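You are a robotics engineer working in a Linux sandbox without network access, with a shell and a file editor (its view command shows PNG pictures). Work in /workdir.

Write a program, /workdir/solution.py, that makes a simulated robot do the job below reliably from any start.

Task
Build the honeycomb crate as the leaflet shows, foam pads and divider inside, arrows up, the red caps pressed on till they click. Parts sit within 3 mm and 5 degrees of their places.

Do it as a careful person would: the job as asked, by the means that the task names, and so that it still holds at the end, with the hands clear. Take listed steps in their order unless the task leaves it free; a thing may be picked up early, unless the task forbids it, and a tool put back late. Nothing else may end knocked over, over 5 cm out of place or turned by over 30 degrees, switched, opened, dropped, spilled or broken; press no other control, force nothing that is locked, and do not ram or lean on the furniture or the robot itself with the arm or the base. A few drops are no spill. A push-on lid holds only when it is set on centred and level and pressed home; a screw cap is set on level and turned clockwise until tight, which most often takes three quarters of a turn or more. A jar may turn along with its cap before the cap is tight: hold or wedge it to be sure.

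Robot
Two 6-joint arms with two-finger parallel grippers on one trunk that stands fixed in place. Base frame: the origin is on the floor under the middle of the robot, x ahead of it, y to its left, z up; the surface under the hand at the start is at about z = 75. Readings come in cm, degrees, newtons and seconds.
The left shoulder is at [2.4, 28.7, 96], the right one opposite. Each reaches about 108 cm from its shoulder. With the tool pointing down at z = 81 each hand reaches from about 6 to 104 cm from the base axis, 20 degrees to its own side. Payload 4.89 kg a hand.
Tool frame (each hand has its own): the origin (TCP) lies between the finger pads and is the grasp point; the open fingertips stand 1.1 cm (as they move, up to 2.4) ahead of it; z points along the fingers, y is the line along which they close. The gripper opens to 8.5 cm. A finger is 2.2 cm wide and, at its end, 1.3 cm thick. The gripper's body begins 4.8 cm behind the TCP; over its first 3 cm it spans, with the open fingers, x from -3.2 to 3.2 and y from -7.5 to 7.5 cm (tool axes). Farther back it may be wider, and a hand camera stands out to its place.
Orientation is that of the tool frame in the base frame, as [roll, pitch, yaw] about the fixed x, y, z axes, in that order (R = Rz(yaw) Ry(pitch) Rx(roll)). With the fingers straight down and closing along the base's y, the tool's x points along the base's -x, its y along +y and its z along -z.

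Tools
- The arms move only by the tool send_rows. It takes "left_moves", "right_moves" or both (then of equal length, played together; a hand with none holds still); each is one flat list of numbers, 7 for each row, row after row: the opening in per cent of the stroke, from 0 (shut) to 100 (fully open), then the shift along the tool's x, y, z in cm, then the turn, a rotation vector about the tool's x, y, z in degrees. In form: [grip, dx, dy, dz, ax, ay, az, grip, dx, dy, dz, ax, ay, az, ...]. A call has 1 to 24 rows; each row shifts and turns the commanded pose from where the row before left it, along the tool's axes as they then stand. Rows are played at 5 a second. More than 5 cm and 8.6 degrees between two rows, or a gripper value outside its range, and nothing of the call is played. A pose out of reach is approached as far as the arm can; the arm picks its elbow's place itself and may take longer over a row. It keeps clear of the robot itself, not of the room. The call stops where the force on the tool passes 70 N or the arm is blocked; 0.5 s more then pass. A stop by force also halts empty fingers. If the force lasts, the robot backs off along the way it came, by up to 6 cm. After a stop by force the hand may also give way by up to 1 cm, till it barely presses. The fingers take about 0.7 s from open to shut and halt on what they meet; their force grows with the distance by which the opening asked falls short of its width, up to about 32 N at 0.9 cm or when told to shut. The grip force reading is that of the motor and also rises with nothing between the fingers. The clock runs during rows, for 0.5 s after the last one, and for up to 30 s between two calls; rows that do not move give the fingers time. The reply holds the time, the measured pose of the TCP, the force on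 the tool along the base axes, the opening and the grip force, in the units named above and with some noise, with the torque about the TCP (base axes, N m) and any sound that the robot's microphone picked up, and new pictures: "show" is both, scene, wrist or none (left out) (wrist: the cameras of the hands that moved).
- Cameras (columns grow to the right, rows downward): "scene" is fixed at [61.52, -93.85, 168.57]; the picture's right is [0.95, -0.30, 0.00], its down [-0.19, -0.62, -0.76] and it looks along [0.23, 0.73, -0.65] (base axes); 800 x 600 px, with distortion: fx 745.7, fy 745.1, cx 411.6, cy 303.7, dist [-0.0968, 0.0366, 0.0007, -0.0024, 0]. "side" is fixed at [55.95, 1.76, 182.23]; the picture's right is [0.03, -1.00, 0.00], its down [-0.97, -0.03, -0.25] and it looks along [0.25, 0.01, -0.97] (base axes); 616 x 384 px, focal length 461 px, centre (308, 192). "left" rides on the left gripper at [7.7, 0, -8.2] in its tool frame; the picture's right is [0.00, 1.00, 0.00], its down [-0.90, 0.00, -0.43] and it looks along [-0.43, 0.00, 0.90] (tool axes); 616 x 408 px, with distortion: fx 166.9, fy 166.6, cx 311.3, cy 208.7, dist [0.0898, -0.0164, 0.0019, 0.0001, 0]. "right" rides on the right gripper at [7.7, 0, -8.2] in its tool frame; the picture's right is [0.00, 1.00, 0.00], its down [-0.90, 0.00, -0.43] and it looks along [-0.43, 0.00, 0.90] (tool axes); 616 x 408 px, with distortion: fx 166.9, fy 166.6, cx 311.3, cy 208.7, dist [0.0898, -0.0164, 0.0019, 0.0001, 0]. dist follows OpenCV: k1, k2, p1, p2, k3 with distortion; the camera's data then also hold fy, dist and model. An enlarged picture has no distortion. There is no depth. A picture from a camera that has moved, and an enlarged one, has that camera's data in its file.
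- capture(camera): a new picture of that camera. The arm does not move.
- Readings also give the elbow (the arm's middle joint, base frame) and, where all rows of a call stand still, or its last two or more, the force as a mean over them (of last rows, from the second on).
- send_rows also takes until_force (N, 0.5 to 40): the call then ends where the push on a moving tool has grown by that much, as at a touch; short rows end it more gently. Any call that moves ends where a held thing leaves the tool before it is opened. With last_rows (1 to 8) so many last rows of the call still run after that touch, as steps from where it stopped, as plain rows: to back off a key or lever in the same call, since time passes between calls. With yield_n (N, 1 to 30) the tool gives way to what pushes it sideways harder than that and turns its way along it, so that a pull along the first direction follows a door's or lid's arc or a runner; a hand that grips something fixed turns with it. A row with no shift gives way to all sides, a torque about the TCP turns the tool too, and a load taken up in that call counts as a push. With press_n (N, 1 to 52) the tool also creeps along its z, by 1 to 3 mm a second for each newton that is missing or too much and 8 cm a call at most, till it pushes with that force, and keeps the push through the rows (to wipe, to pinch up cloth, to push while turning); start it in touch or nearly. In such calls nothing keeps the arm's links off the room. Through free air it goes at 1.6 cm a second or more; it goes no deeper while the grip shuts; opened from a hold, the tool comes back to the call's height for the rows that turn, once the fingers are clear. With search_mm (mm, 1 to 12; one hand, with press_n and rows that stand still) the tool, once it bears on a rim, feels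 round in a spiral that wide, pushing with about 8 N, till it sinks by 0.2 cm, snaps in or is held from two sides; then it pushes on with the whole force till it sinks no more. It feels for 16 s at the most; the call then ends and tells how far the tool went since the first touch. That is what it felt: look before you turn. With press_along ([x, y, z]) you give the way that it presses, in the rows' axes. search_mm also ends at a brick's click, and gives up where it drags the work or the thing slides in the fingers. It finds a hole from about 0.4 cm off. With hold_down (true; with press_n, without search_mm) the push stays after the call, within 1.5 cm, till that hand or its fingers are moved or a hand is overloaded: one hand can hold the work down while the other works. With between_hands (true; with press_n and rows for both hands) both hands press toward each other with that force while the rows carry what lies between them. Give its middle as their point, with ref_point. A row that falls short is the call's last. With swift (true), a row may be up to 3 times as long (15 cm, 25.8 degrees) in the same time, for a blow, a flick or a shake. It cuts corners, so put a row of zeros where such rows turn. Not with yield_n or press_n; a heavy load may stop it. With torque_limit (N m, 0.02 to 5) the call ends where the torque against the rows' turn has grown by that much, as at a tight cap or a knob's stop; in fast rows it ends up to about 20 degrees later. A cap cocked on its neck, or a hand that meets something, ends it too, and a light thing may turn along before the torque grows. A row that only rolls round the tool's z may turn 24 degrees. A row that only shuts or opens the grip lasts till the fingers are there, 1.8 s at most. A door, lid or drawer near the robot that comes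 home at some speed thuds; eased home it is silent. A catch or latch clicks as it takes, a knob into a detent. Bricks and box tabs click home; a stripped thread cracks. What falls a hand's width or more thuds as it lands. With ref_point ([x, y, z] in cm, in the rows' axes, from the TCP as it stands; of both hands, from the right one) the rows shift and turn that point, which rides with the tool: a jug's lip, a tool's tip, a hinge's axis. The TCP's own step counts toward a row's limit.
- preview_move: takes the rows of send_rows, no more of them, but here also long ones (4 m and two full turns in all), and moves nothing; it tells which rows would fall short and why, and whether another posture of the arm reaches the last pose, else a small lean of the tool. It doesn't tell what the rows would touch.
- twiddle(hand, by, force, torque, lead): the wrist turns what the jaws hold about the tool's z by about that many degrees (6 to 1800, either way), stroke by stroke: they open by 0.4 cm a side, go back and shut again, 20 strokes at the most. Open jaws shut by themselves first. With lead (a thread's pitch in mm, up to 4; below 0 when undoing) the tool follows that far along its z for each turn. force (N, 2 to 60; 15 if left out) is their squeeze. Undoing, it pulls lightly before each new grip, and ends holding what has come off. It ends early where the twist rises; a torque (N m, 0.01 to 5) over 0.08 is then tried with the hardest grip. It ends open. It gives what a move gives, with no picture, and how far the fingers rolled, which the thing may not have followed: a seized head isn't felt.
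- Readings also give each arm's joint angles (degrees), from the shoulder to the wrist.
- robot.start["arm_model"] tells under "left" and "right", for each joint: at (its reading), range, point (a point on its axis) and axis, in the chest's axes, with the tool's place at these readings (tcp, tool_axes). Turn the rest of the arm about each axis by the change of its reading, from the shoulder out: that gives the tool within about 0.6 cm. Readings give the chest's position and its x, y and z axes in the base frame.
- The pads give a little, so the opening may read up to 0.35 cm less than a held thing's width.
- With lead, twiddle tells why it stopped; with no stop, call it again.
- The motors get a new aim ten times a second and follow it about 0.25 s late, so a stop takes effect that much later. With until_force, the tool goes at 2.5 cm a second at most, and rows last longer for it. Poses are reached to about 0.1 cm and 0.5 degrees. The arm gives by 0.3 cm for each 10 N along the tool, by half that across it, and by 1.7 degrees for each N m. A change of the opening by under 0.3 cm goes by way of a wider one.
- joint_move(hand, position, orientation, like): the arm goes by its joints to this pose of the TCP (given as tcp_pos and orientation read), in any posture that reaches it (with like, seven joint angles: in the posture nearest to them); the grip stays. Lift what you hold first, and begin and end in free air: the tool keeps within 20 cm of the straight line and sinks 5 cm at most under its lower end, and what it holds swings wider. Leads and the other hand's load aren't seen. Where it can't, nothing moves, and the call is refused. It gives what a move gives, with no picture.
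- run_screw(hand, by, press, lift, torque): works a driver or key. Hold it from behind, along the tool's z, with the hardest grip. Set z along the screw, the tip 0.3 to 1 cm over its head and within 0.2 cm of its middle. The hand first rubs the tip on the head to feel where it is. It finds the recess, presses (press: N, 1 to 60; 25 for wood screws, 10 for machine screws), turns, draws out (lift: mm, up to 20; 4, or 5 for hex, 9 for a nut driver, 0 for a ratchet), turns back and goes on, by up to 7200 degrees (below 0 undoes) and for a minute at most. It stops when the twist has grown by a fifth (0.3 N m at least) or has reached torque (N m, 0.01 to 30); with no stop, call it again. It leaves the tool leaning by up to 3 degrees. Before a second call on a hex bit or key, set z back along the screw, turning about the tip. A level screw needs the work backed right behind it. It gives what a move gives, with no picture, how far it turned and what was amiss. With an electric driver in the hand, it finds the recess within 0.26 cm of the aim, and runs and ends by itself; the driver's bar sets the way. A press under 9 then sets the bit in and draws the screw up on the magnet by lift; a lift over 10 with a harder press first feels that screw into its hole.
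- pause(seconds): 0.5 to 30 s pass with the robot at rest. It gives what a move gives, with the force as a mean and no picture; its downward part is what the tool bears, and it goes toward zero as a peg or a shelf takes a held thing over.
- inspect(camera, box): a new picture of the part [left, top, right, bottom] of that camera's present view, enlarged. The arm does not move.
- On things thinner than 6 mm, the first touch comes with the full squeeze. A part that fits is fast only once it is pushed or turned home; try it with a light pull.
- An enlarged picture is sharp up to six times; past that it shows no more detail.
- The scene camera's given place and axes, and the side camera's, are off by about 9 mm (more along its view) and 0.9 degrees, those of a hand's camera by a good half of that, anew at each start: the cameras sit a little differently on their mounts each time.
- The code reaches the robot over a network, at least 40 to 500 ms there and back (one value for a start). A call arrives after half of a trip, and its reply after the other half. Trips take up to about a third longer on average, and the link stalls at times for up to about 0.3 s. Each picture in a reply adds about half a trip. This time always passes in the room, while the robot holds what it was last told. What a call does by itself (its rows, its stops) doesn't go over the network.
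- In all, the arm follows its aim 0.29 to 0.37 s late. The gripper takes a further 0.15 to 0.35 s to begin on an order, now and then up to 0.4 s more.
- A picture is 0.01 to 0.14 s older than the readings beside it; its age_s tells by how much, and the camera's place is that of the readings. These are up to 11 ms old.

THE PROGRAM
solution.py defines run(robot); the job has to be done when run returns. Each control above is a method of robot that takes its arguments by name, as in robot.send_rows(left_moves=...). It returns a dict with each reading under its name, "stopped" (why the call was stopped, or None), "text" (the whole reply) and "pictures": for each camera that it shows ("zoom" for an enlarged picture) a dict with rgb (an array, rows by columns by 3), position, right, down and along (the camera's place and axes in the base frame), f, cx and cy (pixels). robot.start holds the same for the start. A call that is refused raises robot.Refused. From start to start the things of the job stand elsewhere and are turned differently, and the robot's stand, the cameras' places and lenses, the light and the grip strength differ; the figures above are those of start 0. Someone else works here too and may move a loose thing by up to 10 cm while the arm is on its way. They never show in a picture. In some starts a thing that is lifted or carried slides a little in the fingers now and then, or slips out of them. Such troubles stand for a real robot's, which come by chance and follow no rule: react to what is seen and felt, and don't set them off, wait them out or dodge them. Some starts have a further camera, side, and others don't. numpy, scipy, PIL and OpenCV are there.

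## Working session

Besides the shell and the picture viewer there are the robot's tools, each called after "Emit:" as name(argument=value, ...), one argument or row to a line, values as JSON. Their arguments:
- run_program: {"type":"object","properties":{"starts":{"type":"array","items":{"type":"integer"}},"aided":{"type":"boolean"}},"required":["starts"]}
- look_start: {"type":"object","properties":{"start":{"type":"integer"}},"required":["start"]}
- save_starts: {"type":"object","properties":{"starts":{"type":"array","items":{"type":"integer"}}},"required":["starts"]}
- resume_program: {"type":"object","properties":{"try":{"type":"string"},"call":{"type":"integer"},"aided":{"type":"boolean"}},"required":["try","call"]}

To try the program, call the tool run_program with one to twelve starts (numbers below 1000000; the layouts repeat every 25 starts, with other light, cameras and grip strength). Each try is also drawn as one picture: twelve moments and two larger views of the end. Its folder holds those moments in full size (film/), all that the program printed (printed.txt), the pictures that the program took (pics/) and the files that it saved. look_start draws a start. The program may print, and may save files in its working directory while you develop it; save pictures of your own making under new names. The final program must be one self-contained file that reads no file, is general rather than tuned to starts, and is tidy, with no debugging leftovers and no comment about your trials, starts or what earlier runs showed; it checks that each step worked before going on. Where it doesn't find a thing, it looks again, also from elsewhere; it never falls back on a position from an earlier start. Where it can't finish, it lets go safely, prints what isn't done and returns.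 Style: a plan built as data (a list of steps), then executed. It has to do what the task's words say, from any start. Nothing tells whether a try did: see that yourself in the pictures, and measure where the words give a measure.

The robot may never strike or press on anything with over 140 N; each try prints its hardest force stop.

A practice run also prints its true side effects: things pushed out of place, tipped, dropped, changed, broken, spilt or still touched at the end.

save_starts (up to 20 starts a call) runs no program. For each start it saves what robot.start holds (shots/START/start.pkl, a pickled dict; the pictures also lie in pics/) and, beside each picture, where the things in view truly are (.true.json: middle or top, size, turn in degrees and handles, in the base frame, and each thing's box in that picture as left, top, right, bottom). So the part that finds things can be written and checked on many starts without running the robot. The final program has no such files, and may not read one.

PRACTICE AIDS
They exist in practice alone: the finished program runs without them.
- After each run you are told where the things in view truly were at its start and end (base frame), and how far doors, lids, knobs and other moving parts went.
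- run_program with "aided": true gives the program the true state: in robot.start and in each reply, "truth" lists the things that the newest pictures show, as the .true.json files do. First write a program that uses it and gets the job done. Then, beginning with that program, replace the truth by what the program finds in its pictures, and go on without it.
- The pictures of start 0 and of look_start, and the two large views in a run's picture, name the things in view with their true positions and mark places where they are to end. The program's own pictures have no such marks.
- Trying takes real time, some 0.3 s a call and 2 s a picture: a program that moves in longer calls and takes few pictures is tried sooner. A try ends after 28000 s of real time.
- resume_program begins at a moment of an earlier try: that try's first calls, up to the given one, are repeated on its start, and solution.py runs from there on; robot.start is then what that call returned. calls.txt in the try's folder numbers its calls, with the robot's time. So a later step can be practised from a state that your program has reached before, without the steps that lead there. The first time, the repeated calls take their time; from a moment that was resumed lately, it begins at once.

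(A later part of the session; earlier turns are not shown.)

```bash
cd /workdir; cat src/i_builder.py src/j_plan.py; cat dev/build.sh dev/wrap.py dev/hov.py dev/drop.py
```

```text
# ---------------------------------------------------------------- building

ROUNDS = 24                 # of moves, for one step of the plan
PATIENCE = 8                # with troubles, for one step of the plan
ENTRY = {PAD: RAIL_HEIGHT, POST: PEG_HEIGHT, DIVIDER: RAIL_HEIGHT, LONG_WALL: WALL_HEIGHT,
         SHORT_WALL: WALL_HEIGHT, LID: PIN_TOP - WALL_HEIGHT,
         CAP: PIN_TOP - WALL_HEIGHT - LID_THICKNESS}
PLAY = {PAD: (0.16, 0.18, 2.5), DIVIDER: (0.2, 0.6, 6)}     # along, across and askew
GUIDED_PLAY = 0.6, 0.6, 6   # a part that looks no farther off is held in place by its guides
TIPPED = (20, 36, 90, 108)  # at such angles a cap may be let go, to turn it over by stages


class Builder(Handler):
    """Brings the parts to their places, and puts right what goes wrong."""

    def __init__(self, robot):
        super().__init__(robot)
        self.assigned, self.shaken = [], False

    def best_grasp(self, things, targets):
        for cap in things * (things[0].shape is CAP):
            outward = cap.middle - self.nearer_hand(cap.middle).shoulder
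            outward = apply(turn(z=RANDOM.normal(0, 30 * self.chance)), outward * (1, 1, 0))
            spins = cap.pose @ spun(360)
            way = -UP if abs(cap.pose[2, 2]) < 0.9 else outward
            cap.pose = spins[np.argmax(spins[:, :3, 0] @ way)]
        return best_grasp(self, things, targets, self.chance)

    def transfer(self, grasp):
        self.pick(grasp)
        self.deliver(grasp.hand, grasp.goal, grasp.entry)

    def free_spots(self, thing, count):
        """Points on the bench with room for a part, the handiest first."""
        cells = np.mgrid[-4:23, -10:41].reshape(2, -1).T
        spots = np.c_[cells + self.base.pose[:2, 3], np.full(len(cells), self.bench)]
        probes = Boxes.spanning((0, 0, 0, 0, 0.5, 6)).at(twist(np.pad(spots, ((0, 0), (0, 3)))))
        room = probes.gaps(Boxes.join(self.solids(thing)), far=20.0)
        beside = probes.gaps(self.base.boxes, far=20.0)
        reach = np.linalg.norm(spots - self.hands[0].shoulder, axis=1)
        wanted = thing.shape.radius + 2.5
        merit = np.minimum(room, wanted) + 0.7 * np.minimum(beside, 9) - 0.1 * reach
        merit += RANDOM.uniform(0, 0.01 + self.chance, len(spots))
        chosen = []
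        for index in np.argsort(-merit):
            if all(np.linalg.norm(spots[index] - spot) > 3 for spot in chosen):
                chosen.append(spots[index])
            if len(chosen) == count:
                break
        return chosen

    def rests(self, thing):
        """Where a part can be left for a while: upright, or for a cap also on its side."""
        shape = thing.shape
        others = [other.boxes for other in [self.base, *self.things]
                  if other is not thing and other.state in ('loose', 'built')]
        if shape in STANDING:
            family = BOARDS if shape in BOARDS else [POST]
            homes = np.array([other.home for other in self.things if other.shape in family])
            poses = (homes[:, None] @ spun(4 // shape.turns)).reshape(-1, 4, 4)
            groups, entry = [poses], PEG_HEIGHT if shape is POST else RAIL_HEIGHT
        else:
            feet = np.concatenate([shift(*spot) @ spun(12) for spot in self.free_spots(thing, 3)])
            tipped = [np.concatenate([feet @ shape.lying(turn(y=sign * angle)) for sign in (1, -1)])
                      for angle in TIPPED]
            groups, entry = [feet] + (tipped if shape is CAP else []), 0.0
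            others += self.fixtures
        groups = [poses[shape.solids.at(poses).gaps(Boxes.join(others)) > 0.7] for poses in groups]
        return [Target(poses, entry) for poses in groups if len(poses)]

    def put_down(self, hand):
        """Leaves the load at a rest, or else on whatever is below it, to be looked at afresh."""
        load, thing = hand.load, hand.load.thing
        for target in self.rests(thing) if self.troubles % 4 < 3 else ():
            stops = Stops(self, hand, thing, target.poses @ inv(load.hold),
                          (load.width, load.release))
            index, cost = stops.best(RANDOM.uniform(0, self.chance, len(target.poses)))
            if cost < np.inf or thing.shape in STANDING:
                self.lift(hand)
                self.deliver(hand, target.poses[index], target.entry)
                break
        else:
            hand.feel(shift(z=self.bench - hand.pose[2, 3]) @ hand.pose, force=4)
            self.let_go(hand)
        thing.state = 'lost'

    def recover(self):
        """Empties the hands, finds what has gone astray, and sees whether the crate has suffered."""
        for hand in self.hands:
            if hand.load:
                self.put_down(hand)
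        for thing in self.things:
            if thing.state == 'lost':
                self.shaken |= thing.place is not None
                self.relocate(thing)
        if self.shaken:
            self.review()

    def review(self):
        """Looks over the parts that are built in; those that have moved count as loose again."""
        built = [thing for thing in self.assigned if thing.state == 'built']
        if any(thing.shape is LID for thing in built):
            built = [thing for thing in built if thing.shape in (LID, CAP)]
        views = self.look(apply(self.base.pose, (0, 0, 4)), 16, 3) if built else []
        self.shaken = False
        if views:
            self.follow_base(views)
        for thing in built:
            matcher = Matcher(thing.shape, views, self.solids(thing))
            fit = matcher.fit(thing.pose, (0.3, 0.3, 0.2, 1, 1, 1), tries=300)
            if fit.count > 100 and max(fit.edges, matcher.judge(thing.pose).edges) < 0.6:
                thing.state, thing.fast = 'lost', False
            elif fit.count > 100 and thing.shape in PLAY:
                fit = matcher.fit(thing.pose, (0.6, 0.6, 0, 0, 0, 4), tries=500)
                if fit.beats(matcher.judge(thing.pose), 0.15):
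                    thing.pose, thing.state, thing.pushes = fit.pose, 'loose', 0

    def dislodge(self, thing):
        """Shoves a part that no hand can take toward the robot and into the open."""
        axes = thing.pose[:3, :2].T
        bearing = heading(axes[np.abs(axes[:, 2]).argmin()])
        ways = 4 * (turn(z=bearing) @ spun(4))[:, :3, 0]
        ahead = thing.middle[0] + ways[:, 0] - self.base.pose[0, 3]
        others = Boxes.join(self.solids(thing))
        room = thing.boxes.at(twist(np.pad(ways + 0.3 * UP, ((0, 0), (0, 3))))).gaps(others)
        merit = np.minimum(room, 3) - 0.5 * ways[:, 0] + RANDOM.uniform(0, self.troubles, 4)
        usable = (room > 0) & (ahead > -8) & ((ahead < 15) | (ways[:, 0] < 1))
        for index in np.argsort(-merit):
            hand = usable[index] and self.shove(thing, ways[index])
            if hand:
                return self.confirm(hand, thing)
        raise Trouble(f'no hand can get at the {thing.shape.name}')

    def bring(self, things, place):
        """Sets one of the things in a place, or at least gets it into a better pose for that."""
        shape = things[0].shape
        poses, entry = shape.alike(self.base.pose @ place), ENTRY[shape]
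        drops = [0.65 * (shape is PAD), entry - CAUGHT - 0.15]
        grasp = self.best_grasp(things, [Target(poses, entry, drop) for drop in drops])
        if not grasp and shape in STANDING:
            aloft = shift(*self.base.pose[:3, 3] + (-8, -12, 22) - things[0].middle) @ things[0].pose
            grasp = self.best_grasp(things[:1], [Target(aloft[None])])
            grasp = grasp and replace(grasp, goal=poses[0], entry=entry)
        elif not grasp:
            grasp = self.best_grasp(things[:1], self.rests(things[0]))
        thing = grasp.thing if grasp else things[0]
        if thing.place is None:
            for other in things:
                other.place = None
            thing.place = place
            self.assigned = [other for other in self.assigned if other not in things] + [thing]
        if grasp:
            self.transfer(grasp)
        else:
            self.dislodge(thing)

    def spares(self, shape):
        return [thing for thing in self.things if thing.shape is shape and thing.place is None]

    def goal_of(self, thing):
        goals = thing.shape.alike(self.base.pose @ thing.place)
        return min(goals, key=lambda goal: difference(goal, thing.pose)[1])

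    def true_up(self, thing, goal):
        """Shoves a pad or the divider at the spot where it is farthest off."""
        ends = np.array([(5, 0, 0), (-5, 0, 0)])
        (along, first, _), (_, second, _) = apply(inv(goal) @ thing.pose, ends) - ends
        errors = [(along, 0, 0)] + [(first, 1, 5), (second, 1, -5)] * (thing.shape is PAD)
        off, axis, spot = max(errors, key=lambda error: abs(error[0]))
        hand = self.shove(thing, -off * goal[:3, axis], spot * np.sign(off))
        if hand:
            self.examine(hand, thing, goal)

    def advance(self, thing):
        """Does the next thing that a part needs to sit in its place."""
        shape, goal = thing.shape, self.goal_of(thing)
        off = np.abs(apply(inv(goal), thing.middle) - shape.middle)
        askew = difference(goal, thing.pose)[1] * (shape is not CAP)
        play = np.array(PLAY.get(shape, GUIDED_PLAY)) * (1 + 0.25 * min(thing.pushes, 3))
        down = thing.fast or shape is not CAP and shape.sits(thing.pose, goal)
        guided = off[:2].max() < 0.6 and off[2] < ENTRY[shape] - CAUGHT and tilt_of(thing.pose) < 15
        if down and (np.r_[off[:2], askew] < play).all():
            thing.state = 'built'
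        elif down and shape in PLAY and off.max() < 3 and askew < 25 and thing.pushes < 6:
            self.true_up(thing, goal)
        elif guided and shape is not PAD and not thing.pushes:
            self.press(thing, goal)
        else:
            self.bring([thing] + self.spares(shape) * (not self.over_base(thing.middle)), thing.place)

    def persist(self, next_move):
        """Makes moves till none is left, first of all for parts that are not yet in place."""
        self.troubles = 0
        for self.moves in range(ROUNDS):
            try:
                self.recover()
                unsettled = [thing for thing in self.assigned if thing.state != 'built']
                if any(thing.state == 'lost' for thing in unsettled):
                    continue
                if unsettled:
                    self.advance(unsettled[0])
                elif not next_move():
                    return
            except Trouble as trouble:
                self.troubles += trouble.weight
                if self.troubles >= PATIENCE:
                    raise
                print(f'{trouble}; trying again')
        raise Trouble('too many attempts have failed')

    def fit_part(self, shape, place):
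        """Takes a loose part of the shape and sets it in its place on the base."""
        def next_move():
            if any(thing.place is place for thing in self.assigned):
                return False
            self.bring(self.spares(shape), place)
            return True

        self.persist(next_move)

    def bring_near(self, shape):
        """Moves parts out from behind the base, where the crate would shut the hand out."""
        def next_move():
            behind = [thing for thing in self.things if thing.shape is shape
                      and thing.middle[1] < self.base.pose[1, 3] + 19]
            if behind:
                thing = max(behind, key=lambda thing: thing.middle[1])
                grasp = self.best_grasp([thing], self.rests(thing))
                self.transfer(grasp) if grasp else self.dislodge(thing)
            return behind

        self.persist(next_move)

    def check(self):
        """Looks over the crate and puts right what has moved."""
        self.shaken = True
        self.persist(lambda: False)

    def withdraw(self):
        """Lets go of everything and takes the hands away."""
        for hand, _ in itertools.product(self.hands, range(4)):
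            try:
                if hand.load:
                    self.put_down(hand)
                self.park(hand)
            except Trouble as trouble:
                self.troubles += 1
                print(trouble)


# ---------------------------------------------------------------- the plan

CORNERS = [shift(x * PEG_X, y * PEG_Y) @ turn(z=angle)
           for x, y, angle in ((1, 1, 180), (1, -1, 90), (-1, 1, 270), (-1, -1, 0))]
CHECK = ('look over the crate', Builder.check)


def fitting(title, shape, places):
    return [(title, Builder.fit_part, shape, place) for place in places]


ASSEMBLY = [
    *fitting('lay a foam pad', PAD, [shift(0, side * PAD_OFFSET) for side in (-1, 1)]),
    ('bring the caps within reach', Builder.bring_near, CAP),
    *fitting('set a corner post', POST, CORNERS),
    *fitting('stand the divider', DIVIDER, [shift()]),
    CHECK,
    *fitting('slide in a long wall', LONG_WALL, [shift(0, side * PEG_Y) for side in (-1, 1)]),
    CHECK,
    *fitting('slide in a short wall', SHORT_WALL,
             [shift(side * PEG_X) @ turn(z=90) for side in (1, -1)]),
    CHECK,
    *fitting('put on the lid', LID, [shift(z=WALL_HEIGHT)]),
    *fitting('press on a cap', CAP,
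             [corner @ shift(z=WALL_HEIGHT + LID_THICKNESS) for corner in CORNERS]),
    CHECK,
]

PLAN = [
    ('find the base', Builder.find_base),
    ('find the parts', Builder.find_parts,
     [step[2] for step in ASSEMBLY if step[1] is Builder.fit_part]),
    *ASSEMBLY,
]


def run(robot):
    builder = Builder(robot)
    for number, (title, action, *arguments) in enumerate(PLAN):
        try:
            action(builder, *arguments)
        except Exception as trouble:
            print(f'Stopped: {trouble}. Not done:', '; '.join(step[0] for step in PLAN[number:]))
            break
    else:
        print('The crate is built.')
    builder.withdraw()
#!/bin/bash
cd /workdir
if [ "$1" = final ]; then cat src/[a-z]_*.py > solution.py; else cat src/[a-z]_*.py dev/wrap.py > solution.py; fi
python3 -c "import ast;ast.parse(open('solution.py').read())" && wc -l solution.py

# ======================= development wrapper (not part of the final program)
import pickle as _pk, time as _tm, traceback as _tb
np.set_printoptions(precision=2,suppress=True,linewidth=170)
class _D: views=[]; fits=[]; moves=[]; n=0; truth=None; t0=_tm.process_time(); w0=_tm.time(); cell=None
def _show(T): return np.r_[T[:3,3],Rotation.from_matrix(T[:3,:3]).as_euler('xyz',degrees=True)]
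class _Robot:
    def __init__(s,r): s.r=r; s.start=r.start; s.Refused=r.Refused
    def __getattr__(s,name):
        def call(**kw):
            if _tm.time()-_D.w0>globals().get('_WALL',2100): raise RuntimeError('out of time')
            out=getattr(s.r,name)(**kw); _D.n+=1
            if name=='send_rows': _D.moves.append((kw,{k:out[k] for k in out if k.endswith(('tcp_pos','orientation','ft_force','width','stopped'))}))
            if name=='inspect': _D.truth=out.get('truth')
            if name=='send_rows':
                h='left' if 'left_moves' in kw else 'right'
                heard=[l for l in out['text'].split('\n') if l.startswith('heard')]
                F=np.array(out[h+'_ft_force'])
                _D.log.write(f"{_D.n} t={out['clock']} {h} rows={len(kw[h+'_moves'])//7} {kw.get('until_force','')} p={out[h+'_tcp_pos']} o={out[h+'_orientation']} w={out[h+'_width']} F={F} {out['stopped'] or ''} {heard or ''}\n"); _D.log.flush()
                if (heard and 'snap' not in str(heard)) or (out['stopped'] and 'until_force' not in kw) or np.linalg.norm(F)>20: print(f'  #{_D.n}',h,out[h+'_tcp_pos'],F,(out['stopped'] or '')[:70],heard)
            return out
        return call
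_vi=View.__init__
def _view_init(self,picture,camera,tool,body):
    _vi(self,picture,camera,tool,body); self.id=len(_D.views); self.truth=_D.truth
    _D.views.append(dict(pic={k:v for k,v in picture.items() if k!='rgb'},tool=tool,body=(body.frames,body.half),balance=camera.balance,error=camera.error.copy(),truth=_D.truth,call=_D.n,side=[h.side for h in _D.cell.hands if h.camera is camera][0]))
    cv2.imwrite(f'v{self.id}.png',picture['rgb'][:,:,::-1])
View.__init__=_view_init
_ci=Cell.__init__
def _cell_init(self,robot): _D.cell=self; _ci(self,robot)
Cell.__init__=_cell_init
_NAMES={'post':'corner post','cap':'corner cap','pad':'foam pad','lid':'crate lid','divider':'white divider'}
def _err(shape,pose,views):
    c=apply(pose,shape.middle); ts=[]
    for v in views:
        t=v.truth or []; t=t['things'] if isinstance(t,dict) else t
        ts+=[x for x in t if x['name']==_NAMES.get(shape.name,shape.name)]
    if not ts: return ''
    t=min(ts,key=lambda t:np.linalg.norm(c-t['centre'])); return f"err {c-t['centre']} tilt {tilt_of(pose):.1f}/{t['tilt']}"
_mi=Matcher.__init__
def _m_init(self,shape,views,others=()): _mi(self,shape,views,others); self.others=others
Matcher.__init__=_m_init
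_mf=Matcher.fit; _md=Matcher.discover
def _rec(self,kind,f,**kw):
    _D.fits.append(dict(kind=kind,shape=self.shape.name,views=[v.id for v in self.views],errors=[v.camera.error.copy() for v in self.views],others=[(b.frames,b.half) for b in self.others],result=f.pose,edges=f.edges,colour=f.colour,call=_D.n,**kw))
    _D.log.write(f'   fit{len(_D.fits)-1} {kind} {self.shape.name} v{[v.id for v in self.views]} {_show(f.pose)} e={f.edges:.2f} c={f.colour:.2f} {_err(self.shape,f.pose,self.views)}\n')
def _m_fit(self,pose,spread,pivot=None,tries=1500):
    f=_mf(self,pose,spread,pivot,tries)
    if not getattr(self,'quiet',0): _rec(self,'fit',f,pose=pose,spread=spread,pivot=pivot,tries=tries)
    return f
def _m_disc(self,seeds,spread,count):
    self.quiet=1; fs=_md(self,seeds,spread,count); self.quiet=0
    for f in fs[:2]:
        if f is fs[0] or f.good: _rec(self,'discover',f,spread=spread)
    return fs
Matcher.fit=_m_fit; Matcher.discover=_m_disc
_mh=Handler.measure_hold
def _mh2(self,hand,views):
    h=hand.load.hold; r=_mh(self,hand,views); d=difference(h,hand.load.hold); _D.log.write(f'   hold {hand.load.thing.shape.name} {r} {d[0]:.2f} {d[1]:.1f} {"SLID" if d[0]>.9 or d[1]>4 else ""}\n'); return r
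Handler.measure_hold=_mh2
_SN={s.name:s for s in (BASE,POST,LID,PAD,CAP,*BOARDS)}
def _state():
    c=_D.cell
    return dict(call=_D.n,step=_D.step,cams={h.side:(h.camera.error.copy(),h.camera.balance) for h in c.hands},base=c.base.pose.copy() if c.base else None,bench=c.bench,
      things=[(t.shape.name,t.pose.copy(),t.home.copy(),t.state) for t in c.things],extra=[{k:v for k,v in vars(t).items() if k not in('shape','pose','home','state')} for t in c.things],fixtures=[(b.frames,b.half) for b in c.fixtures],
      hands={h.side:(h.grip,h.aim.copy(),h.load and (c.things.index(h.load.thing),h.load.hold.copy(),h.load.width,h.load.release)) for h in c.hands},
      readings={k:v for k,v in c.link.readings.items() if k not in ('pictures','truth')})
def _restore(c,s):
    for h in c.hands: h.camera.error,h.camera.balance=s['cams'][h.side]
    c.base=Thing(BASE,s['base'],s['base'],'built'); c.bench=s['base'][2,3]-DECK_HEIGHT
    c.things=[Thing(_SN[n],p,hm,st) for n,p,hm,st in s['things']]
    for t,e in zip(c.things,s.get('extra',[])): vars(t).update(e)
    hs=[t.pose for t in c.things]
    for t in c.things: t.pose=t.home
    c.fixtures=[]; c.add_fixtures()
    for t,p in zip(c.things,hs): t.pose=p
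    for h in c.hands:
        if 'hands' in s:
            h.grip,h.aim,ld=s['hands'][h.side]; h.load=ld and Load(c.things[ld[0]],*ld[1:])
_D.states=[]; _D.step=0
def _stepped(k,title,action):
    def go(*a):
        _D.step=k; _D.states.append(_state()); _D.log.write(f'== {k} {title}\n'); return action(*a)
    return go
PLAN[:]=[(s[0],_stepped(k,s[0],s[1]),*s[2:]) for k,s in enumerate(PLAN)]
_print=print
import warnings as _wn, sys as _sys; _wn.filterwarnings('ignore',message='Gimbal')
def print(*a):
    if 'Stopped' in str(a[0]):
        a=(a[0],) if isinstance(_sys.exc_info()[1],Trouble) else (a[0],_tb.format_exc()[-900:])
    _D.log.write('## '+' '.join(map(str,a))+'\n'); _D.log.flush(); _D.cell and _D.states.append(_state()); _D.np=getattr(_D,'np',0)+1
    if _D.np<globals().get('_NP',10) or str(a[0])=='calls' or 'Stopped' in str(a[0]) or 'Traceback' in str(a[0]): _print(*a)
_run=run
def run(robot):
    _D.log=open('log.txt','w')
    try: globals().get('_script',_run)(_Robot(robot))
    except Exception: print(_tb.format_exc()[-1500:])
    finally:
        c=_D.cell
        _pk.dump(dict(states=_D.states,moves=_D.moves,views=_D.views,fits=_D.fits,cams={h.side:(h.camera.error,h.camera.balance) for h in c.hands},base=c.base.pose if c.base else None,things=[(t.shape.name,t.pose,t.home,t.state) for t in c.things]),open('rec.pkl','wb'))

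# ---- practice harness: every post and board changes hands once before it is set down
_WALL=3000; _NP=12; _seen=set(); _ready0=Handler.ready; _ho0=Handler.hand_over
def _ready(self,hand,target):
    t=hand.load.thing
    if t.shape in STANDING and id(t) not in _seen:
        _seen.add(id(t)); hand=self.hand_over(hand,target)
    return _ready0(self,hand,target)
def _ho(self,giver,target):
    _D.log.write(f'## HANDOVER {giver.load.thing.shape.name} from {giver.side}\n'); h=_ho0(self,giver,target)
    _D.log.write(f'## now {h.side} width {h.load.width} tool {_show(inv(h.load.hold))}\n'); return h
Handler.ready=_ready; Handler.hand_over=_ho

# ---- practice harness: lets go of a carried part at a random moment
_WALL=3000; _NP=6
_DROP=globals().get('_DROP',{'long wall':0.5,'short wall':0.5,'divider':0.5,'post':0.1,'lid':0.4})
_H=dict(done=set(),rng=None,plan=None)
_pick0=Handler.pick; _play0=Link.play
def _pick(self,grasp):
    if _H['rng'] is None: _H['rng']=np.random.default_rng(int(abs(self.link.robot.start['left_tcp_pos'][0]*1000+self.link.robot.start['right_tcp_pos'][1]*77777))+globals().get('_SEED',0))
    _H['plan']=None; r=_H['rng']
    if id(grasp.thing) not in _H['done']:
        _H['done'].add(id(grasp.thing))
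        if r.uniform()<_DROP.get(grasp.thing.shape.name,0): _H['plan']=r.uniform(0.1,1.05)
    _pick0(self,grasp)
def _play(self,side,rows,**guards):
    hand=[h for h in _D.cell.hands if h.side==side][0]
    if hand.load and _H['plan'] and len(rows)>4 and not guards:
        k=min(len(rows),int(_H['plan']*len(rows))); _H['plan']=None; g=100*(hand.load.width+1.2)/WIDE
        rows=[list(r) for r in rows[:min(k+4,22)]]+[[0,0,0,0,0,0,0]]*1
        for r in rows[max(0,k-1):-1]: r[0]=g
        rows.insert(-1,[g,0,0,0,0,0,0])
        s=_play0(self,side,rows); _play0(self,side,[[g,0,0,0,0,0,0]]*4); _play0(self,side,[[0,0,0,0,0,0,0]])
        _D.log.write(f'## DROP {hand.load.thing.shape.name} row {k}\n'); return 'left the'
    return _play0(self,side,rows,**guards)
Handler.pick=_pick; Link.play=_play
def _script(robot):
    b=Builder(robot); out=[]
    for title,action,*args in PLAN:
        try: action(b,*args)
        except Trouble as t:
            print(f'Stopped: {t}')
            bad=[x for x in b.assigned if x.state!='built']
            if not bad or any(x.shape not in (*BOARDS,CAP) for x in bad) or any(h.load for h in b.hands): break
            for x in bad:
                b.assigned.remove(x); x.state='built' if x.state=='loose' else 'gone'
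    b.withdraw()
```

```bash
cd /workdir; cat src/c_vision.py; ls runs | tail -5; cat dev/lg.sh dev/sm.sh
```

```text
# ---------------------------------------------------------------- pictures

DIRECTIONS = 8              # edges are sorted by so many directions
COARSE = 4                  # pixels to a cell of the map of what is in the way


@dataclass
class Camera:
    """A hand camera: how it sits on its mount, and the colour that it gives to grey."""
    error: np.ndarray = field(default_factory=lambda: np.zeros(6))
    balance: np.ndarray = field(default_factory=lambda: np.ones(3, np.float32))

    def adapt(self, rgb):
        pixels = rgb.reshape(-1, 3).astype(np.float32)
        high, low = pixels.max(1), pixels.min(1)
        grey = np.median(pixels[(high > 50) & (high < 235) & (low > 0.68 * high)], axis=0)
        self.balance = grey.mean() / grey


class View:
    """An undistorted picture, with the pose of the hand that took it."""

    def __init__(self, picture, camera, tool, body):
        self.camera, self.tool, self.body = camera, tool, body
        self.rgb = picture['rgb'].astype(np.float32) * camera.balance / 255
        self.focal, self.centre = float(picture['f']), (float(picture['cx']), float(picture['cy']))
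        self.size = self.rgb.shape[1::-1]
        self.colours, self.distances = {}, {}

    @property
    def pose(self):
        return self.tool @ CAMERA @ twist(self.camera.error)

    def project(self, points, pose=None):
        local = apply(inv(self.pose if pose is None else pose), points)
        return local[:, :2] / np.maximum(local[:, 2:], 0.1) * self.focal + self.centre

    @cached_property
    def tones(self):
        return cv2.GaussianBlur(self.rgb, (0, 0), 0.8)

    @cached_property
    def slopes(self):
        eased = np.sqrt(self.tones + 0.01)
        return [cv2.Sobel(eased, cv2.CV_32F, *order) / 8 for order in ((1, 0), (0, 1))]

    @cached_property
    def faint(self):
        """The weakest slope that counts as an edge rather than as grain."""
        return max(0.004, 3.5 * float(np.percentile(np.hypot(*self.slopes).mean(2), 30)))

    def colour(self, name):
        if name not in self.colours:
            smooth = cv2.GaussianBlur(self.rgb, (0, 0), 1.0)
            hue, strength, value = cv2.split(cv2.cvtColor(smooth, cv2.COLOR_RGB2HSV))
            self.colours[name] = {
                'card': (hue > 13) & (hue < 56) & (strength > 0.3),
                'red': ((hue < 13) | (hue > 335)) & (strength > 0.4) & (value > 0.08),
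                'blue': (hue > 195) & (hue < 270) & (strength > 0.22),
                'pale': (strength < 0.55) & (value > 0.12)}[name]
        return self.colours[name]

    def bordering(self, colour):
        return cv2.dilate(self.colour(colour).astype(np.uint8), np.ones((7, 7))) > 0

    def edge_distances(self, colour):
        """For each direction, how far each pixel is from an edge that borders on the colour."""
        if colour not in self.distances:
            dx, dy = self.slopes
            channel = (dx ** 2 + dy ** 2).argmax(2)[..., None]
            dx, dy = (np.take_along_axis(d, channel, 2)[..., 0] for d in (dx, dy))
            scale = 100 / self.faint
            edges = cv2.Canny((dx * scale).astype(np.int16), (dy * scale).astype(np.int16),
                              100, 180, L2gradient=True) > 0
            edges &= self.bordering(colour)
            direction = np.arctan2(dx, -dy) * DIRECTIONS / math.pi
            maps = []
            for index in range(DIRECTIONS):
                off = np.abs((direction - index + DIRECTIONS / 2) % DIRECTIONS - DIRECTIONS / 2)
                maps.append(cv2.distanceTransform((~(edges & (off < 1))).astype(np.uint8),
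                                                  cv2.DIST_L2, 5))
            self.distances[colour] = np.array(maps).clip(max=1000)
        return self.distances[colour]

    def segments(self, colour):
        """Rays to both ends of the longest straight edges that border on the colour."""
        found = [cv2.createLineSegmentDetector().detect(np.uint8(255 * channel.clip(0, 1)))[0]
                 for channel in cv2.split(self.rgb)[::2]]
        ends = np.concatenate([np.zeros((0, 1, 4))] + [lines for lines in found if lines is not None])
        ends = ends.reshape(-1, 2, 2)
        column, row = ends.mean(1).astype(int).clip(0, np.subtract(self.size, 1)).T
        ends = ends[self.bordering(colour)[row, column]]
        ends = ends[np.argsort(-np.linalg.norm(ends[:, 0] - ends[:, 1], axis=1))[:150]]
        return np.dstack([(ends - self.centre) / self.focal, np.ones((len(ends), 2))]) @ self.pose[:3, :3].T

    def cross(self, other, colour):
        """The ends in space of this view's straight edges, were they any of the other view's."""
        rays, (first, second) = self.segments(colour), other.segments(colour).swapaxes(0, 1)
        normals, baseline = unit(np.cross(first, second)), (other.pose - self.pose)[:3, 3]
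        depths = (normals @ baseline)[:, None, None] / (np.einsum('nk,mek->nme', normals, rays) + 1e-9)
        ends = depths[..., None] * rays
        middles = ends.mean(2) - baseline
        within = (np.cross(first[:, None], middles) * np.cross(middles, second[:, None])).sum(2) > 0
        return ends[within & (depths > 0).all(2)] + self.pose[:3, 3]

    def free_depth(self, others):
        """How far the camera sees, pixel by pixel, before the robot or the other boxes."""
        columns, rows = (math.ceil(length / COARSE) for length in self.size)
        pixels = (np.mgrid[:rows, :columns].reshape(2, -1).T[:, ::-1] + 0.5) * COARSE
        rays = np.c_[(pixels - self.centre) / self.focal, np.ones(len(pixels))]
        boxes = Boxes.join([self.body, *others]).at(inv(self.pose))
        depth = boxes.first_hits(np.zeros(3), rays).clip(max=1e4).reshape(rows, columns)
        depth = cv2.erode(depth.astype(np.float32), np.ones((3, 3)))
        depth = depth.repeat(COARSE, 0).repeat(COARSE, 1)[:self.size[1], :self.size[0]]
        return np.pad(depth[4:-4, 4:-4], 4, constant_values=-1)

    def nearest_edges(self, pixels, normals, reach):
        """The offset along each normal of the likeliest edge within reach, or nan."""
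        steps = np.arange(-reach - 2, reach + 2.1, 0.5)
        profile = 0
        for aside in (-2, -1, 0, 1, 2):
            start = pixels + aside * normals[:, ::-1] * (1, -1)
            spots = (start[:, None] + normals[:, None] * steps[:, None]).astype(np.float32)
            profile = profile + cv2.remap(self.tones, spots, None, cv2.INTER_LINEAR,
                                          borderMode=cv2.BORDER_REPLICATE) / 5
        slope = gaussian_filter1d(profile, 1.0, axis=1, order=1) ** 2
        slope = np.sqrt((slope / (profile.mean(1, keepdims=True) + 0.01)).mean(2))
        before, here, after = slope[:, :-2], slope[:, 1:-1], slope[:, 2:]
        peak = (here >= before) & (here > after) & (here > 0.6 * self.faint)
        peak &= np.abs(steps[1:-1]) <= reach
        merit = peak * np.sqrt(here) * np.exp(-(steps[1:-1] / reach) ** 2)
        best = np.arange(len(pixels)), merit.argmax(1)
        bend = np.minimum(before[best] - 2 * here[best] + after[best], -1e-9)
        offset = steps[1:-1][best[1]] + 0.25 * (before[best] - after[best]) / bend
        return np.where(peak[best], offset, np.nan)


# ---------------------------------------------------------------- fitting shapes to pictures

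@dataclass
class Fit:
    shape: Shape
    pose: np.ndarray
    count: int              # points on edges that are in view
    edges: float            # share of these that the pictures show
    colour: float           # share of the surface in view that has the right colour

    def merit(self):
        return self.count * (self.edges - 0.55 + 0.3 * (self.colour - 0.7))

    def beats(self, other, margin):
        return self.merit() - other.merit() > margin * (self.count + other.count) / 2

    @property
    def good(self):
        return self.edges > 0.55 and self.colour > 0.45

    @property
    def likely(self):
        return self.good and self.edges > self.shape.proof[0] - 0.14

    @property
    def sure(self):
        return self.edges > self.shape.proof[0] and self.colour > self.shape.proof[1]


class Matcher:
    """Compares poses of one shape with some views, in which the other boxes may hide it."""

    def __init__(self, shape, views, others=()):
        self.shape, self.views = shape, views
        self.depths = [view.free_depth(others) for view in views]

    @staticmethod
    def turned(local, vectors):
        rows = local[:, :3, :3].swapaxes(0, 1).reshape(-1, 3)
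        return (rows @ vectors.T.astype(np.float32)).reshape(3, len(local), len(vectors))

    def sight(self, view, free, local, points):
        """Pixel numbers, rays and visibility of the points, for each pose in the camera's frame."""
        x, y, z = self.turned(local, points) + local[:, :3, 3].T[..., None]
        depth = np.maximum(z, 1)
        x, y = x / depth, y / depth
        u, v = ((slope * view.focal + (centre + 0.5)).clip(0, size - 1).astype(np.int32)
                for slope, centre, size in zip((x, y), view.centre, view.size))
        pixel = v * view.size[0] + u
        return pixel, (x, y, depth), (z > 1) & (depth < free.take(pixel) + 0.5)

    @staticmethod
    def facing(local, points, normals, margin=0.0):
        eyes = -np.einsum('nji,nj->ni', local[:, :3, :3], local[:, :3, 3])
        return eyes @ normals.T.astype(np.float32) > np.float32((points * normals).sum(1) + margin)

    def contours(self, local, some):
        shape = self.shape
        margin = 0.2 * np.linalg.norm(local[:, :3, 3], axis=1)[:, None] * shape.drawn[some]
        left = self.facing(local, shape.points[some], shape.left[some], margin)
        right = self.facing(local, shape.points[some], shape.right[some], margin)
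        return (left ^ right) | (left & right & shape.sharp[some])

    def colour_share(self, poses):
        shape, right, count = self.shape, 0.0, 2.0
        for view, free in zip(self.views, self.depths):
            local = (inv(view.pose) @ poses).astype(np.float32)
            for colour, points, normals in shape.coats:
                pixel, _, seen = self.sight(view, free, local, points)
                seen &= self.facing(local, points, normals)
                right = right + (seen & view.colour(colour).take(pixel)).sum(1)
                count = count + seen.sum(1)
            if shape.halo is not None:
                blue = view.tones[..., 2]
                own = (seen * blue.take(pixel)).sum(1) / (seen.sum(1) + 1e-6)
                pixel, _, seen = self.sight(view, free, local, shape.halo)
                seen &= own[:, None] > 0
                right = right + (seen & (blue.take(pixel) < 0.85 * own[:, None])).sum(1)
                count = count + seen.sum(1)
        return right / count

    def contrast(self, pose):
        """How much darker the shape's marks are, at this pose, than the points beside them."""
        dark, light, normals = self.shape.marks
        ratios = []
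        for view, free in zip(self.views, self.depths):
            local = (inv(view.pose) @ pose)[None].astype(np.float32)
            (a, _, seen), (b, _, also) = (self.sight(view, free, local, at) for at in (dark, light))
            seen &= also & self.facing(local, dark, normals, 0.25 * np.linalg.norm(local[0, :3, 3]))
            red = view.tones[..., 0] + 0.02
            ratios += list(np.log(red.take(b[seen]) / red.take(a[seen])))
        return sum(ratios) / (len(ratios) + 2)

    def right_way(self, fit, doubt=0.0):
        """The fit, turned over if the marks speak for that; in doubt a part stands upright."""
        if self.shape.marks is None:
            return fit
        other = self.shape.tipped(fit.pose, 180)
        evidence = self.contrast(other) - self.contrast(fit.pose) - 0.2 * fit.pose[2, 2]
        return self.judge(other) if evidence > doubt else fit

    def edge_share(self, poses, tolerance, some):
        shape, near, count = self.shape, 0.0, 1e-6
        for view, free in zip(self.views, self.depths):
            local = (inv(view.pose) @ poses).astype(np.float32)
            pixel, (x, y, z), seen = self.sight(view, free, local, shape.points[some])
            contour = self.contours(local, some)
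            seen &= contour
            dx, dy, dz = self.turned(local, shape.along[some])
            direction = np.rint(np.arctan2(dy - y * dz, dx - x * dz) * (DIRECTIONS / math.pi))
            layer = direction.astype(np.int32) & (DIRECTIONS - 1)
            off = view.edge_distances(shape.colour).take(layer * free.size + pixel)
            near = near + (seen / (1 + (off / (1 + float(tolerance) * view.focal / z)) ** 2)).sum(1)
            count = count + 0.15 * contour.sum(1) + 0.85 * seen.sum(1)
        return near / count

    def rate(self, poses, tolerance, some=slice(400)):
        batches = np.array_split(poses, 1 + len(poses) // 300)
        return np.concatenate([self.edge_share(batch, tolerance, some)
                               + 0.5 * self.colour_share(batch) for batch in batches])

    def search(self, pose, pivot, spread, tries=1500):
        """The best rated pose within the spread of shifts and turns about the pivot frame."""
        spread = np.asarray(spread, float)
        grain = np.r_[1, 1, 1, np.full(3, 57 / self.shape.radius)] * (spread > 0)
        free = spread > 0
        first = np.clip((np.prod(spread[free] / grain[free]) / tries) ** (1 / free.sum()), 0.08, 1)

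        def poses(steps):
            return pivot @ twist(steps) @ inv(pivot) @ pose

        flock = RANDOM.uniform(-1, 1, (tries, 6)) * spread
        flock[:tries // 5] *= RANDOM.uniform(0, 0.3, (tries // 5, 1))
        for tolerance in np.geomspace(first, 0.03, 7):
            order = np.argsort(-self.rate(poses(flock), tolerance))
            flock = flock[order[:40]]
            a, b, c = (flock[RANDOM.integers(len(flock), size=240)] for _ in range(3))
            jitter = RANDOM.normal(size=a.shape) * RANDOM.uniform(0, 1, (240, 1)) * tolerance
            young = a + RANDOM.uniform(0, 0.7, (240, 1)) * (b - c) + jitter * grain
            flock = np.r_[flock, young.clip(-spread, spread)]
        return poses(flock[0])

    def matches(self, view, free, pose, reach):
        """The shape's points in view, the edges found for them and the normals of these."""
        shape = self.shape
        local = (inv(view.pose) @ pose)[None].astype(np.float32)
        seen = self.sight(view, free, local, shape.points)[2][0] & self.contours(local, ...)[0]
        seen[seen] = ~shape.hides(inv(local[0])[:3, 3], shape.points[seen])
        points = shape.points[seen]
        pixels = view.project(apply(pose, points))
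        along = view.project(apply(pose, points + 0.05 * shape.along[seen])) - pixels
        normals = unit(along)[:, ::-1] * (1, -1)
        offsets = view.nearest_edges(pixels, normals, reach) if len(points) else np.zeros(0)
        found = np.isfinite(offsets)
        edges = pixels + normals * offsets[:, None]
        return points[found], edges[found], normals[found], len(points)

    def all_matches(self, pose, reach):
        return [self.matches(view, free, pose, reach)
                for view, free in zip(self.views, self.depths)]

    def misfit(self, matches, pose, cameras=None):
        cameras = cameras or [view.pose for view in self.views]
        return np.concatenate([((view.project(apply(pose, points), camera) - edges) * normals
                                ).sum(1) for view, camera, (points, edges, normals, _)
                               in zip(self.views, cameras, matches)])

    def polish(self, pose, pivot, spread):
        """Moves the pose onto the nearest edges, to a fraction of a pixel."""
        spread = np.asarray(spread, float)
        basis = np.diag(spread)[spread > 0]

        def moved(amounts):
            return pivot @ twist(amounts @ basis) @ inv(pivot) @ pose

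        amounts = np.zeros(len(basis))
        for reach in (4, 3, 2):
            matches = self.all_matches(moved(amounts), reach)
            amounts = least_squares(lambda a: np.r_[self.misfit(matches, moved(a)), a], amounts,
                                    loss='cauchy', f_scale=reach / 3, max_nfev=8).x
        return self.judge(moved(amounts))

    def judge(self, pose):
        matches = self.all_matches(pose, 2)
        close = np.abs(self.misfit(matches, pose)) < 1.6
        count = 4 + sum(match[3] for match in matches)
        return Fit(self.shape, pose, count, close.sum() / count,
                   float(self.colour_share(pose[None])[0]))

    def fit(self, pose, spread, pivot=None, tries=1500):
        """The pose near the given one that the views show; by default it turns on the spot."""
        if pivot is None:
            pivot = shift(*apply(pose, self.shape.middle))
        return self.polish(self.search(pose, pivot, spread, tries), pivot, spread)

    def shortlist(self, seeds, tolerance, count):
        """The most promising of many poses, the best first."""
        share = np.concatenate([self.colour_share(batch)
                                for batch in np.array_split(seeds, 1 + len(seeds) // 1000)])
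        seeds = seeds[np.argsort(-share)[:min(30000, (share > 0.45).sum())]]
        return seeds[np.argsort(-self.rate(seeds, tolerance, slice(120)))[:count]]

    def breed(self, seeds, possible):
        """Lets each of many rough poses climb toward a better one; the best possible come first."""
        grain = np.r_[1, 1, 1, np.full(3, 57 / self.shape.radius)]
        middle = shift(*self.shape.middle)
        for tolerance in (0.7, 0.55, 0.4, 0.3, 0.22, 0.16):
            seeds = seeds[possible(seeds)][:3000] if len(seeds) else seeds
            if not len(seeds):
                break
            steps = RANDOM.normal(size=(len(seeds), 12, 6)) * grain * tolerance
            steps[:, 0] = 0
            young = seeds[:, None] @ middle @ twist(steps) @ inv(middle)
            rates = self.rate(young.reshape(-1, 4, 4), tolerance, slice(160)).reshape(-1, 12)
            order = np.argsort(-rates.max(1))[:max(100, len(seeds) // 2)]
            seeds = young[order, rates.argmax(1)[order]]
        fits = [self.polish(seed, seed @ middle, grain / 3) for seed in seeds]
        return np.array([fit.pose for fit in sorted(fits, key=Fit.merit, reverse=True)])

    def discover(self, seeds, spread, count):
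        """Fits from the first seeds that lie well apart and from look-alikes, the best first."""
        fits = []
        while len(seeds) and len(fits) < count:
            fits.append(self.fit(seeds[0], spread, tries=500))
            apart = self.shape.distances(seeds, seeds[0]) > max(spread[:2])
            seeds = seeds[apart & (self.shape.distances(seeds, fits[-1].pose) > 1.2)]
        best = max(fits, key=Fit.merit, default=None)
        if best and best.good:
            fits += self.look_alikes(best.pose)
        return sorted(map(self.right_way, fits), key=Fit.merit, reverse=True)

    def look_alikes(self, pose):
        """Fits of the poses that share most of their edges with the given one."""
        shape = self.shape
        if shape is POST:
            return [self.fit(other, (0.4, 0.4, 0, 0, 0, 6), pose, 300)
                    for other in pose @ spun(4)[1:]]
        return [self.fit(pose, (5, 0.2, 0, 0, 0, 2), pose, 500)] if shape in (PAD, *BOARDS) else []


def calibrate(camera, views, base):
    """Finds how the camera sits on its hand from views of the base; returns the base's fit."""
    camera.error = np.zeros(6)
    matchers = [Matcher(BASE, [view]) for view in views]
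    fits = [matcher.fit(base, (2.5, 2.5, 2.5, 0, 0, 3), tries=3000) for matcher in matchers]
    fits = [matcher.polish(fit.pose, base, (1, 1, 1, 1, 1, 1))
            for matcher, fit in zip(matchers, fits)]
    matches = [matcher.all_matches(fit.pose, 2)[0] for matcher, fit in zip(matchers, fits)]
    together = Matcher(BASE, views)

    def placed(values):
        return base @ twist([*values[6:9], 0, 0, values[9]])

    def misfit(values):
        cameras = [view.tool @ CAMERA @ twist(values[:6]) for view in views]
        return np.r_[together.misfit(matches, placed(values), cameras), 0.2 * values[:6]]

    values = np.zeros(10)
    for reach in (6, 3, 2, 2):
        values = least_squares(misfit, values, loss='cauchy', f_scale=reach / 2).x
        camera.error = values[:6]
        together = Matcher(BASE, views)
        matches = together.all_matches(placed(values), max(2, reach / 2))
    return together.judge(placed(values))


028_start60
029_start59
030_start61
030_start62
030_start63
#!/bin/bash
# lg.sh run from to : condensed log between call numbers
awk -v a=$2 -v b=$3 '/^[0-9]+ t=/{n=$1} n>=a && n<=b' /workdir/runs/$1/log.txt | sed -E 's/ t=[0-9.]+//; s/rows=/r/; s/ F=/ /; s/ +/ /g; s/, /,/g; s/stopped in row ([0-9]+) \([a-z]+ hand\): /STOP\1 /; s/ fit / /; s/ v\[[0-9,]*\]//; s/left/L/; s/right/R/; s/ [po]=/ /g' | cut -c1-${4:-135}
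#!/bin/bash
# sm.sh run : steps, prints, with call numbers
awk '/^[0-9]+ t=/{n=$1} /^== /{printf "[%s:%s] ", $2, n} /^## |SLID/{printf "\n  %s: %s\n", n, substr($0,1,110)}' /workdir/runs/$1/log.txt
```

```bash
cd /workdir; cp -r src src_030; awk '/^== 14/{f=1} f' runs/030_*61*/log.txt | cut -c1-175 | grep -v '^   fit' | head -70
```

```text
== 14 slide in a short wall
494 t=1059.0 left rows=14  p=[55.37, 23.48, 112.51] o=[-179.7, 35.2, 135.6] w=8.55 F=[-0.8 -0.3  0.1]  
495 t=1062.5 right rows=13  p=[69.69, -21.68, 91.73] o=[-179.7, -10.3, -90.8] w=2.02 F=[0.  0.8 0.1]  
496 t=1064.0 right rows=4 10 p=[69.72, -21.78, 90.2] o=[-179.7, -10.3, -90.8] w=2.02 F=[ 0.1  0.3 -0.1]  
498 t=1065.6 right rows=1 6 p=[69.67, -21.92, 90.18] o=[-179.7, -10.3, -91.4] w=2.02 F=[ 0.1 -0.3  0.2]  
499 t=1068.2 right rows=9 6 p=[69.85, -21.99, 86.0] o=[-179.7, -10.3, -91.3] w=2.02 F=[-0.3  0.  -0.3]  
500 t=1069.2 right rows=1 6 p=[69.72, -22.05, 85.66] o=[-179.7, -10.3, -91.3] w=2.02 F=[-0.4  0.  -0.5]  
501 t=1070.3 right rows=1 6 p=[69.72, -21.83, 85.66] o=[-179.7, -10.3, -91.4] w=2.02 F=[ 0.2 -0.3  0.7]  
502 t=1071.2 right rows=1 6 p=[69.66, -21.94, 85.76] o=[-179.7, -10.3, -91.3] w=2.02 F=[-0.3 -0.6  0.1]  
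503 t=1072.8 right rows=1  p=[69.66, -21.94, 85.77] o=[-179.7, -10.3, -91.3] w=1.0 F=[ 0.2 -0.2  0.7]  
504 t=1074.8 right rows=6 20 p=[69.64, -21.95, 88.63] o=[-179.3, -10.6, -91.8] w=1.0 F=[-0.4 -0.5  0.7]  
## HANDOVER short wall from right
505 t=1078.2 left rows=13  p=[51.92, 31.94, 107.97] o=[-179.9, 0.2, -179.6] w=8.55 F=[-0.9 -0.3  0.5]  
506 t=1084.4 right rows=20  p=[66.13, -10.16, 103.45] o=[111.2, -15.0, -139.0] w=1.0 F=[-0.8  0.7 -0.5]  
507 t=1087.0 right rows=9 10 p=[65.99, -10.31, 99.1] o=[111.2, -15.0, -139.0] w=1.0 F=[ 0.9  0.8 -0.3]  
508 t=1091.4 left rows=22  p=[48.82, 5.35, 98.32] o=[-87.3, -7.4, -141.1] w=2.43 F=[-0.9 -0.1 -0.1]  
509 t=1092.9 left rows=16 10 p=[48.7, 4.78, 97.47] o=[-87.2, -7.4, -141.0] w=2.43 F=[ 0.3 -0.3  0.2]  
   hold short wall True 0.33 1.0 
## now right width 1.0 tool [  2.65  -0.05  10.08 179.82 -10.98 179.89]
512 t=1099.4 left rows=22  p=[59.07, 17.01, 116.93] o=[171.7, 17.1, 124.6] w=8.53 F=[-0.4  1.   0.5]  
513 t=1106.5 right rows=24  p=[67.4, 6.57, 110.18] o=[-166.4, 13.9, -120.9] w=1.0 F=[ 0.3  0.4 -0.4]  
514 t=1111.3 right rows=20  p=[69.77, 12.06, 114.61] o=[179.7, -11.2, -0.7] w=1.0 F=[ 0.4 -0.5  0.2]  
515 t=1116.5 right rows=24 10 p=[72.07, 13.94, 105.07] o=[179.7, -11.2, -0.7] w=1.0 F=[ 0.7  0.3 -0.2]  
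516 t=1117.5 right rows=1 10 p=[72.1, 13.96, 104.97] o=[179.7, -11.2, -0.7] w=1.0 F=[ 0.4 -0.1 -0.7]  
   hold short wall True 0.11 1.1 
519 t=1120.0 right rows=8 6 p=[72.1, 13.96, 104.97] o=[179.7, -11.2, -0.7] w=1.0 F=[ 0.   0.2 -0.6]  
520 t=1121.0 right rows=8 6 p=[72.1, 13.96, 104.97] o=[179.7, -11.2, -0.7] w=1.0 F=[ 0.3 -0.1  0.3]  
521 t=1122.0 right rows=8 6 p=[72.1, 13.96, 104.97] o=[179.7, -11.2, -0.7] w=1.0 F=[ 0.4 -0.7  0.4]  
522 t=1123.0 right rows=8 6 p=[72.1, 13.96, 104.97] o=[179.7, -11.2, -0.7] w=1.0 F=[ 0.1 -0.2 -0.1]  
523 t=1124.0 right rows=8 6 p=[72.1, 13.96, 104.97] o=[179.7, -11.2, -0.7] w=1.0 F=[ 1.3 -0.6  0.2]  
524 t=1125.0 right rows=8 6 p=[72.1, 13.96, 104.97] o=[179.7, -11.2, -0.7] w=1.0 F=[-1.  -0.4 -0.9]  
525 t=1125.9 right rows=10 6 p=[72.1, 13.96, 104.97] o=[179.7, -11.2, -0.7] w=1.0 F=[ 0.5 -0.9 -1.4]  
526 t=1126.9 right rows=8 6 p=[72.1, 13.96, 104.97] o=[179.7, -11.2, -0.7] w=1.0 F=[0.2 0.2 0.2]  
527 t=1127.9 right rows=8 6 p=[72.1, 13.96, 104.97] o=[179.7, -11.2, -0.7] w=1.0 F=[-1.  -0.2  1. ]  
528 t=1128.9 right rows=8 6 p=[72.1, 13.96, 104.97] o=[179.7, -11.2, -0.7] w=1.0 F=[0.1 0.7 0.6]  
529 t=1130.1 right rows=8 6 p=[72.25, 14.06, 104.41] o=[179.7, -11.2, -0.7] w=1.0 F=[-0.6  0.1 -0.3]  
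530 t=1131.1 right rows=7 6 p=[72.25, 14.06, 104.43] o=[179.7, -11.2, -0.7] w=1.0 F=[ 0.  -0.8  1.4]  
531 t=1132.5 right rows=7 6 p=[72.39, 14.02, 103.67] o=[179.7, -11.2, -0.7] w=1.0 F=[-0.2 -0.8  0.5]  
532 t=1133.5 right rows=7 6 p=[72.39, 14.02, 103.66] o=[179.7, -11.2, -0.7] w=1.0 F=[0.5 0.3 0.5]  
533 t=1134.5 right rows=6 6 p=[72.39, 14.02, 103.66] o=[179.7, -11.2, -0.7] w=1.0 F=[-0.9 -0.2 -0.1]  
534 t=1135.5 right rows=6 6 p=[72.39, 14.02, 103.66] o=[179.7, -11.2, -0.7] w=1.0 F=[-0.4  0.5  0. ]  
535 t=1136.5 right rows=6 6 p=[72.39, 14.02, 103.66] o=[179.7, -11.2, -0.7] w=1.0 F=[ 0.4  0.7 -0.1]  
536 t=1137.4 right rows=6 6 p=[72.39, 14.02, 103.66] o=[179.7, -11.2, -0.7] w=1.0 F=[-0.7  0.4  0. ]  
537 t=1138.5 right rows=6 6 p=[72.39, 14.02, 103.66] o=[179.7, -11.2, -0.7] w=1.0 F=[-0.7  0.4  0. ]  
538 t=1139.5 right rows=6 6 p=[72.39, 14.02, 103.66] o=[179.7, -11.2, -0.7] w=1.0 F=[-0.3  0.3 -0.9]  
539 t=1140.5 right rows=8 6 p=[72.39, 14.02, 103.66] o=[179.7, -11.2, -0.7] w=1.0 F=[-0.2 -0.4 -0.4]  
540 t=1143.7 right rows=13 20 p=[72.59, 14.14, 109.15] o=[179.6, -8.9, -1.1] w=1.0 F=[-0.2  0.4 -0.7]  
541 t=1145.0 left rows=9  p=[59.09, 17.01, 116.95] o=[169.3, 8.2, 120.9] w=8.53 F=[ 0.3 -0.1 -0.7]  
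542 t=1147.1 right rows=6  p=[70.07, 12.0, 113.5] o=[179.7, -7.2, -0.6] w=1.0 F=[ 0.3  0.  -0.3]  
543 t=1150.7 right rows=23 10 p=[71.29, 13.39, 107.56] o=[179.9, -7.6, -0.6] w=1.0 F=[-0.8 -0.3  0. ]  
   hold short wall True 0.04 0.3 
546 t=1153.1 right rows=14 6 p=[71.3, 13.38, 107.54] o=[179.9, -7.6, -0.6] w=1.0 F=[0.1 0.5 0.2]  
547 t=1154.0 right rows=14 6 p=[71.3, 13.38, 107.54] o=[179.9, -7.6, -0.6] w=1.0 F=[-0.5 -0.3 -0.5]  
548 t=1155.0 right rows=14 6 p=[71.3, 13.38, 107.54] o=[179.9, -7.6, -0.6] w=1.0 F=[0.1 0.  0.3]  
549 t=1156.0 right rows=14 6 p=[71.3, 13.38, 107.54] o=[179.9, -7.6, -0.6] w=1.0 F=[ 0.  -0.8 -0.4]  
550 t=1157.0 right rows=14 6 p=[71.3, 13.38, 107.54] o=[179.9, -7.6, -0.6] w=1.0 F=[ 0.3  0.4 -0.4]  
551 t=1158.0 right rows=14 6 p=[71.3, 13.38, 107.54] o=[179.9, -7.6, -0.6] w=1.0 F=[-0.4 -0.3  0.3]  
552 t=1159.0 right rows=16 6 p=[71.3, 13.38, 107.54] o=[179.9, -7.6, -0.6] w=1.0 F=[-0.6  0.  -0.4]  
553 t=1160.0 right rows=14 6 p=[71.3, 13.38, 107.54] o=[179.9, -7.6, -0.6] w=1.0 F=[ 0.7 -0.2  0.2]  
554 t=1161.0 right rows=14 6 p=[71.3, 13.38, 107.54] o=[179.9, -7.6, -0.6] w=1.0 F=[-0.6  0.  -0.5]  
555 t=1162.1 right rows=14 6 p=[71.3, 13.38, 107.54] o=[179.9, -7.6, -0.6] w=1.0 F=[ 0.3  0.4 -0.4]  
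556 t=1163.1 right rows=14 6 p=[71.3, 13.38, 107.54] o=[179.9, -7.6, -0.6] w=1.0 F=[ 0.5 -0.7  0.8]  
557 t=1164.1 right rows=14 6 p=[71.3, 13.38, 107.54] o=[179.9, -7.6, -0.6] w=1.0 F=[0.3 0.  0.2]  
558 t=1165.1 right rows=14 6 p=[71.3, 13.38, 107.54] o=[179.9, -7.6, -0.6] w=1.0 F=[-0.1 -0.4 -0.7]  
559 t=1166.1 right rows=15 6 p=[71.3, 13.38, 107.54] o=[179.9, -7.6, -0.6] w=1.0 F=[ 0.6 -0.6  0.3]  
560 t=1167.1 right rows=14 6 p=[71.3, 13.38, 107.54] o=[179.9, -7.6, -0.6] w=1.0 F=[ 0.2  0.  -0.5]  
561 t=1168.1 right rows=14 6 p=[71.3, 13.38, 107.54] o=[179.9, -7.6, -0.6] w=1.0 F=[ 0.1  1.1 -0.6]  
562 t=1169.1 right rows=14 6 p=[71.3, 13.38, 107.54] o=[179.9, -7.6, -0.6] w=1.0 F=[-0.3  0.6  0.4]  
563 t=1170.1 right rows=14 6 p=[71.3, 13.38, 107.54] o=[179.9, -7.6, -0.6] w=1.0 F=[0.2 0.3 0.1]  
564 t=1171.1 right rows=14 6 p=[71.3, 13.38, 107.54] o=[179.9, -7.6, -0.6] w=1.0 F=[0.9 0.4 0.6]  
```

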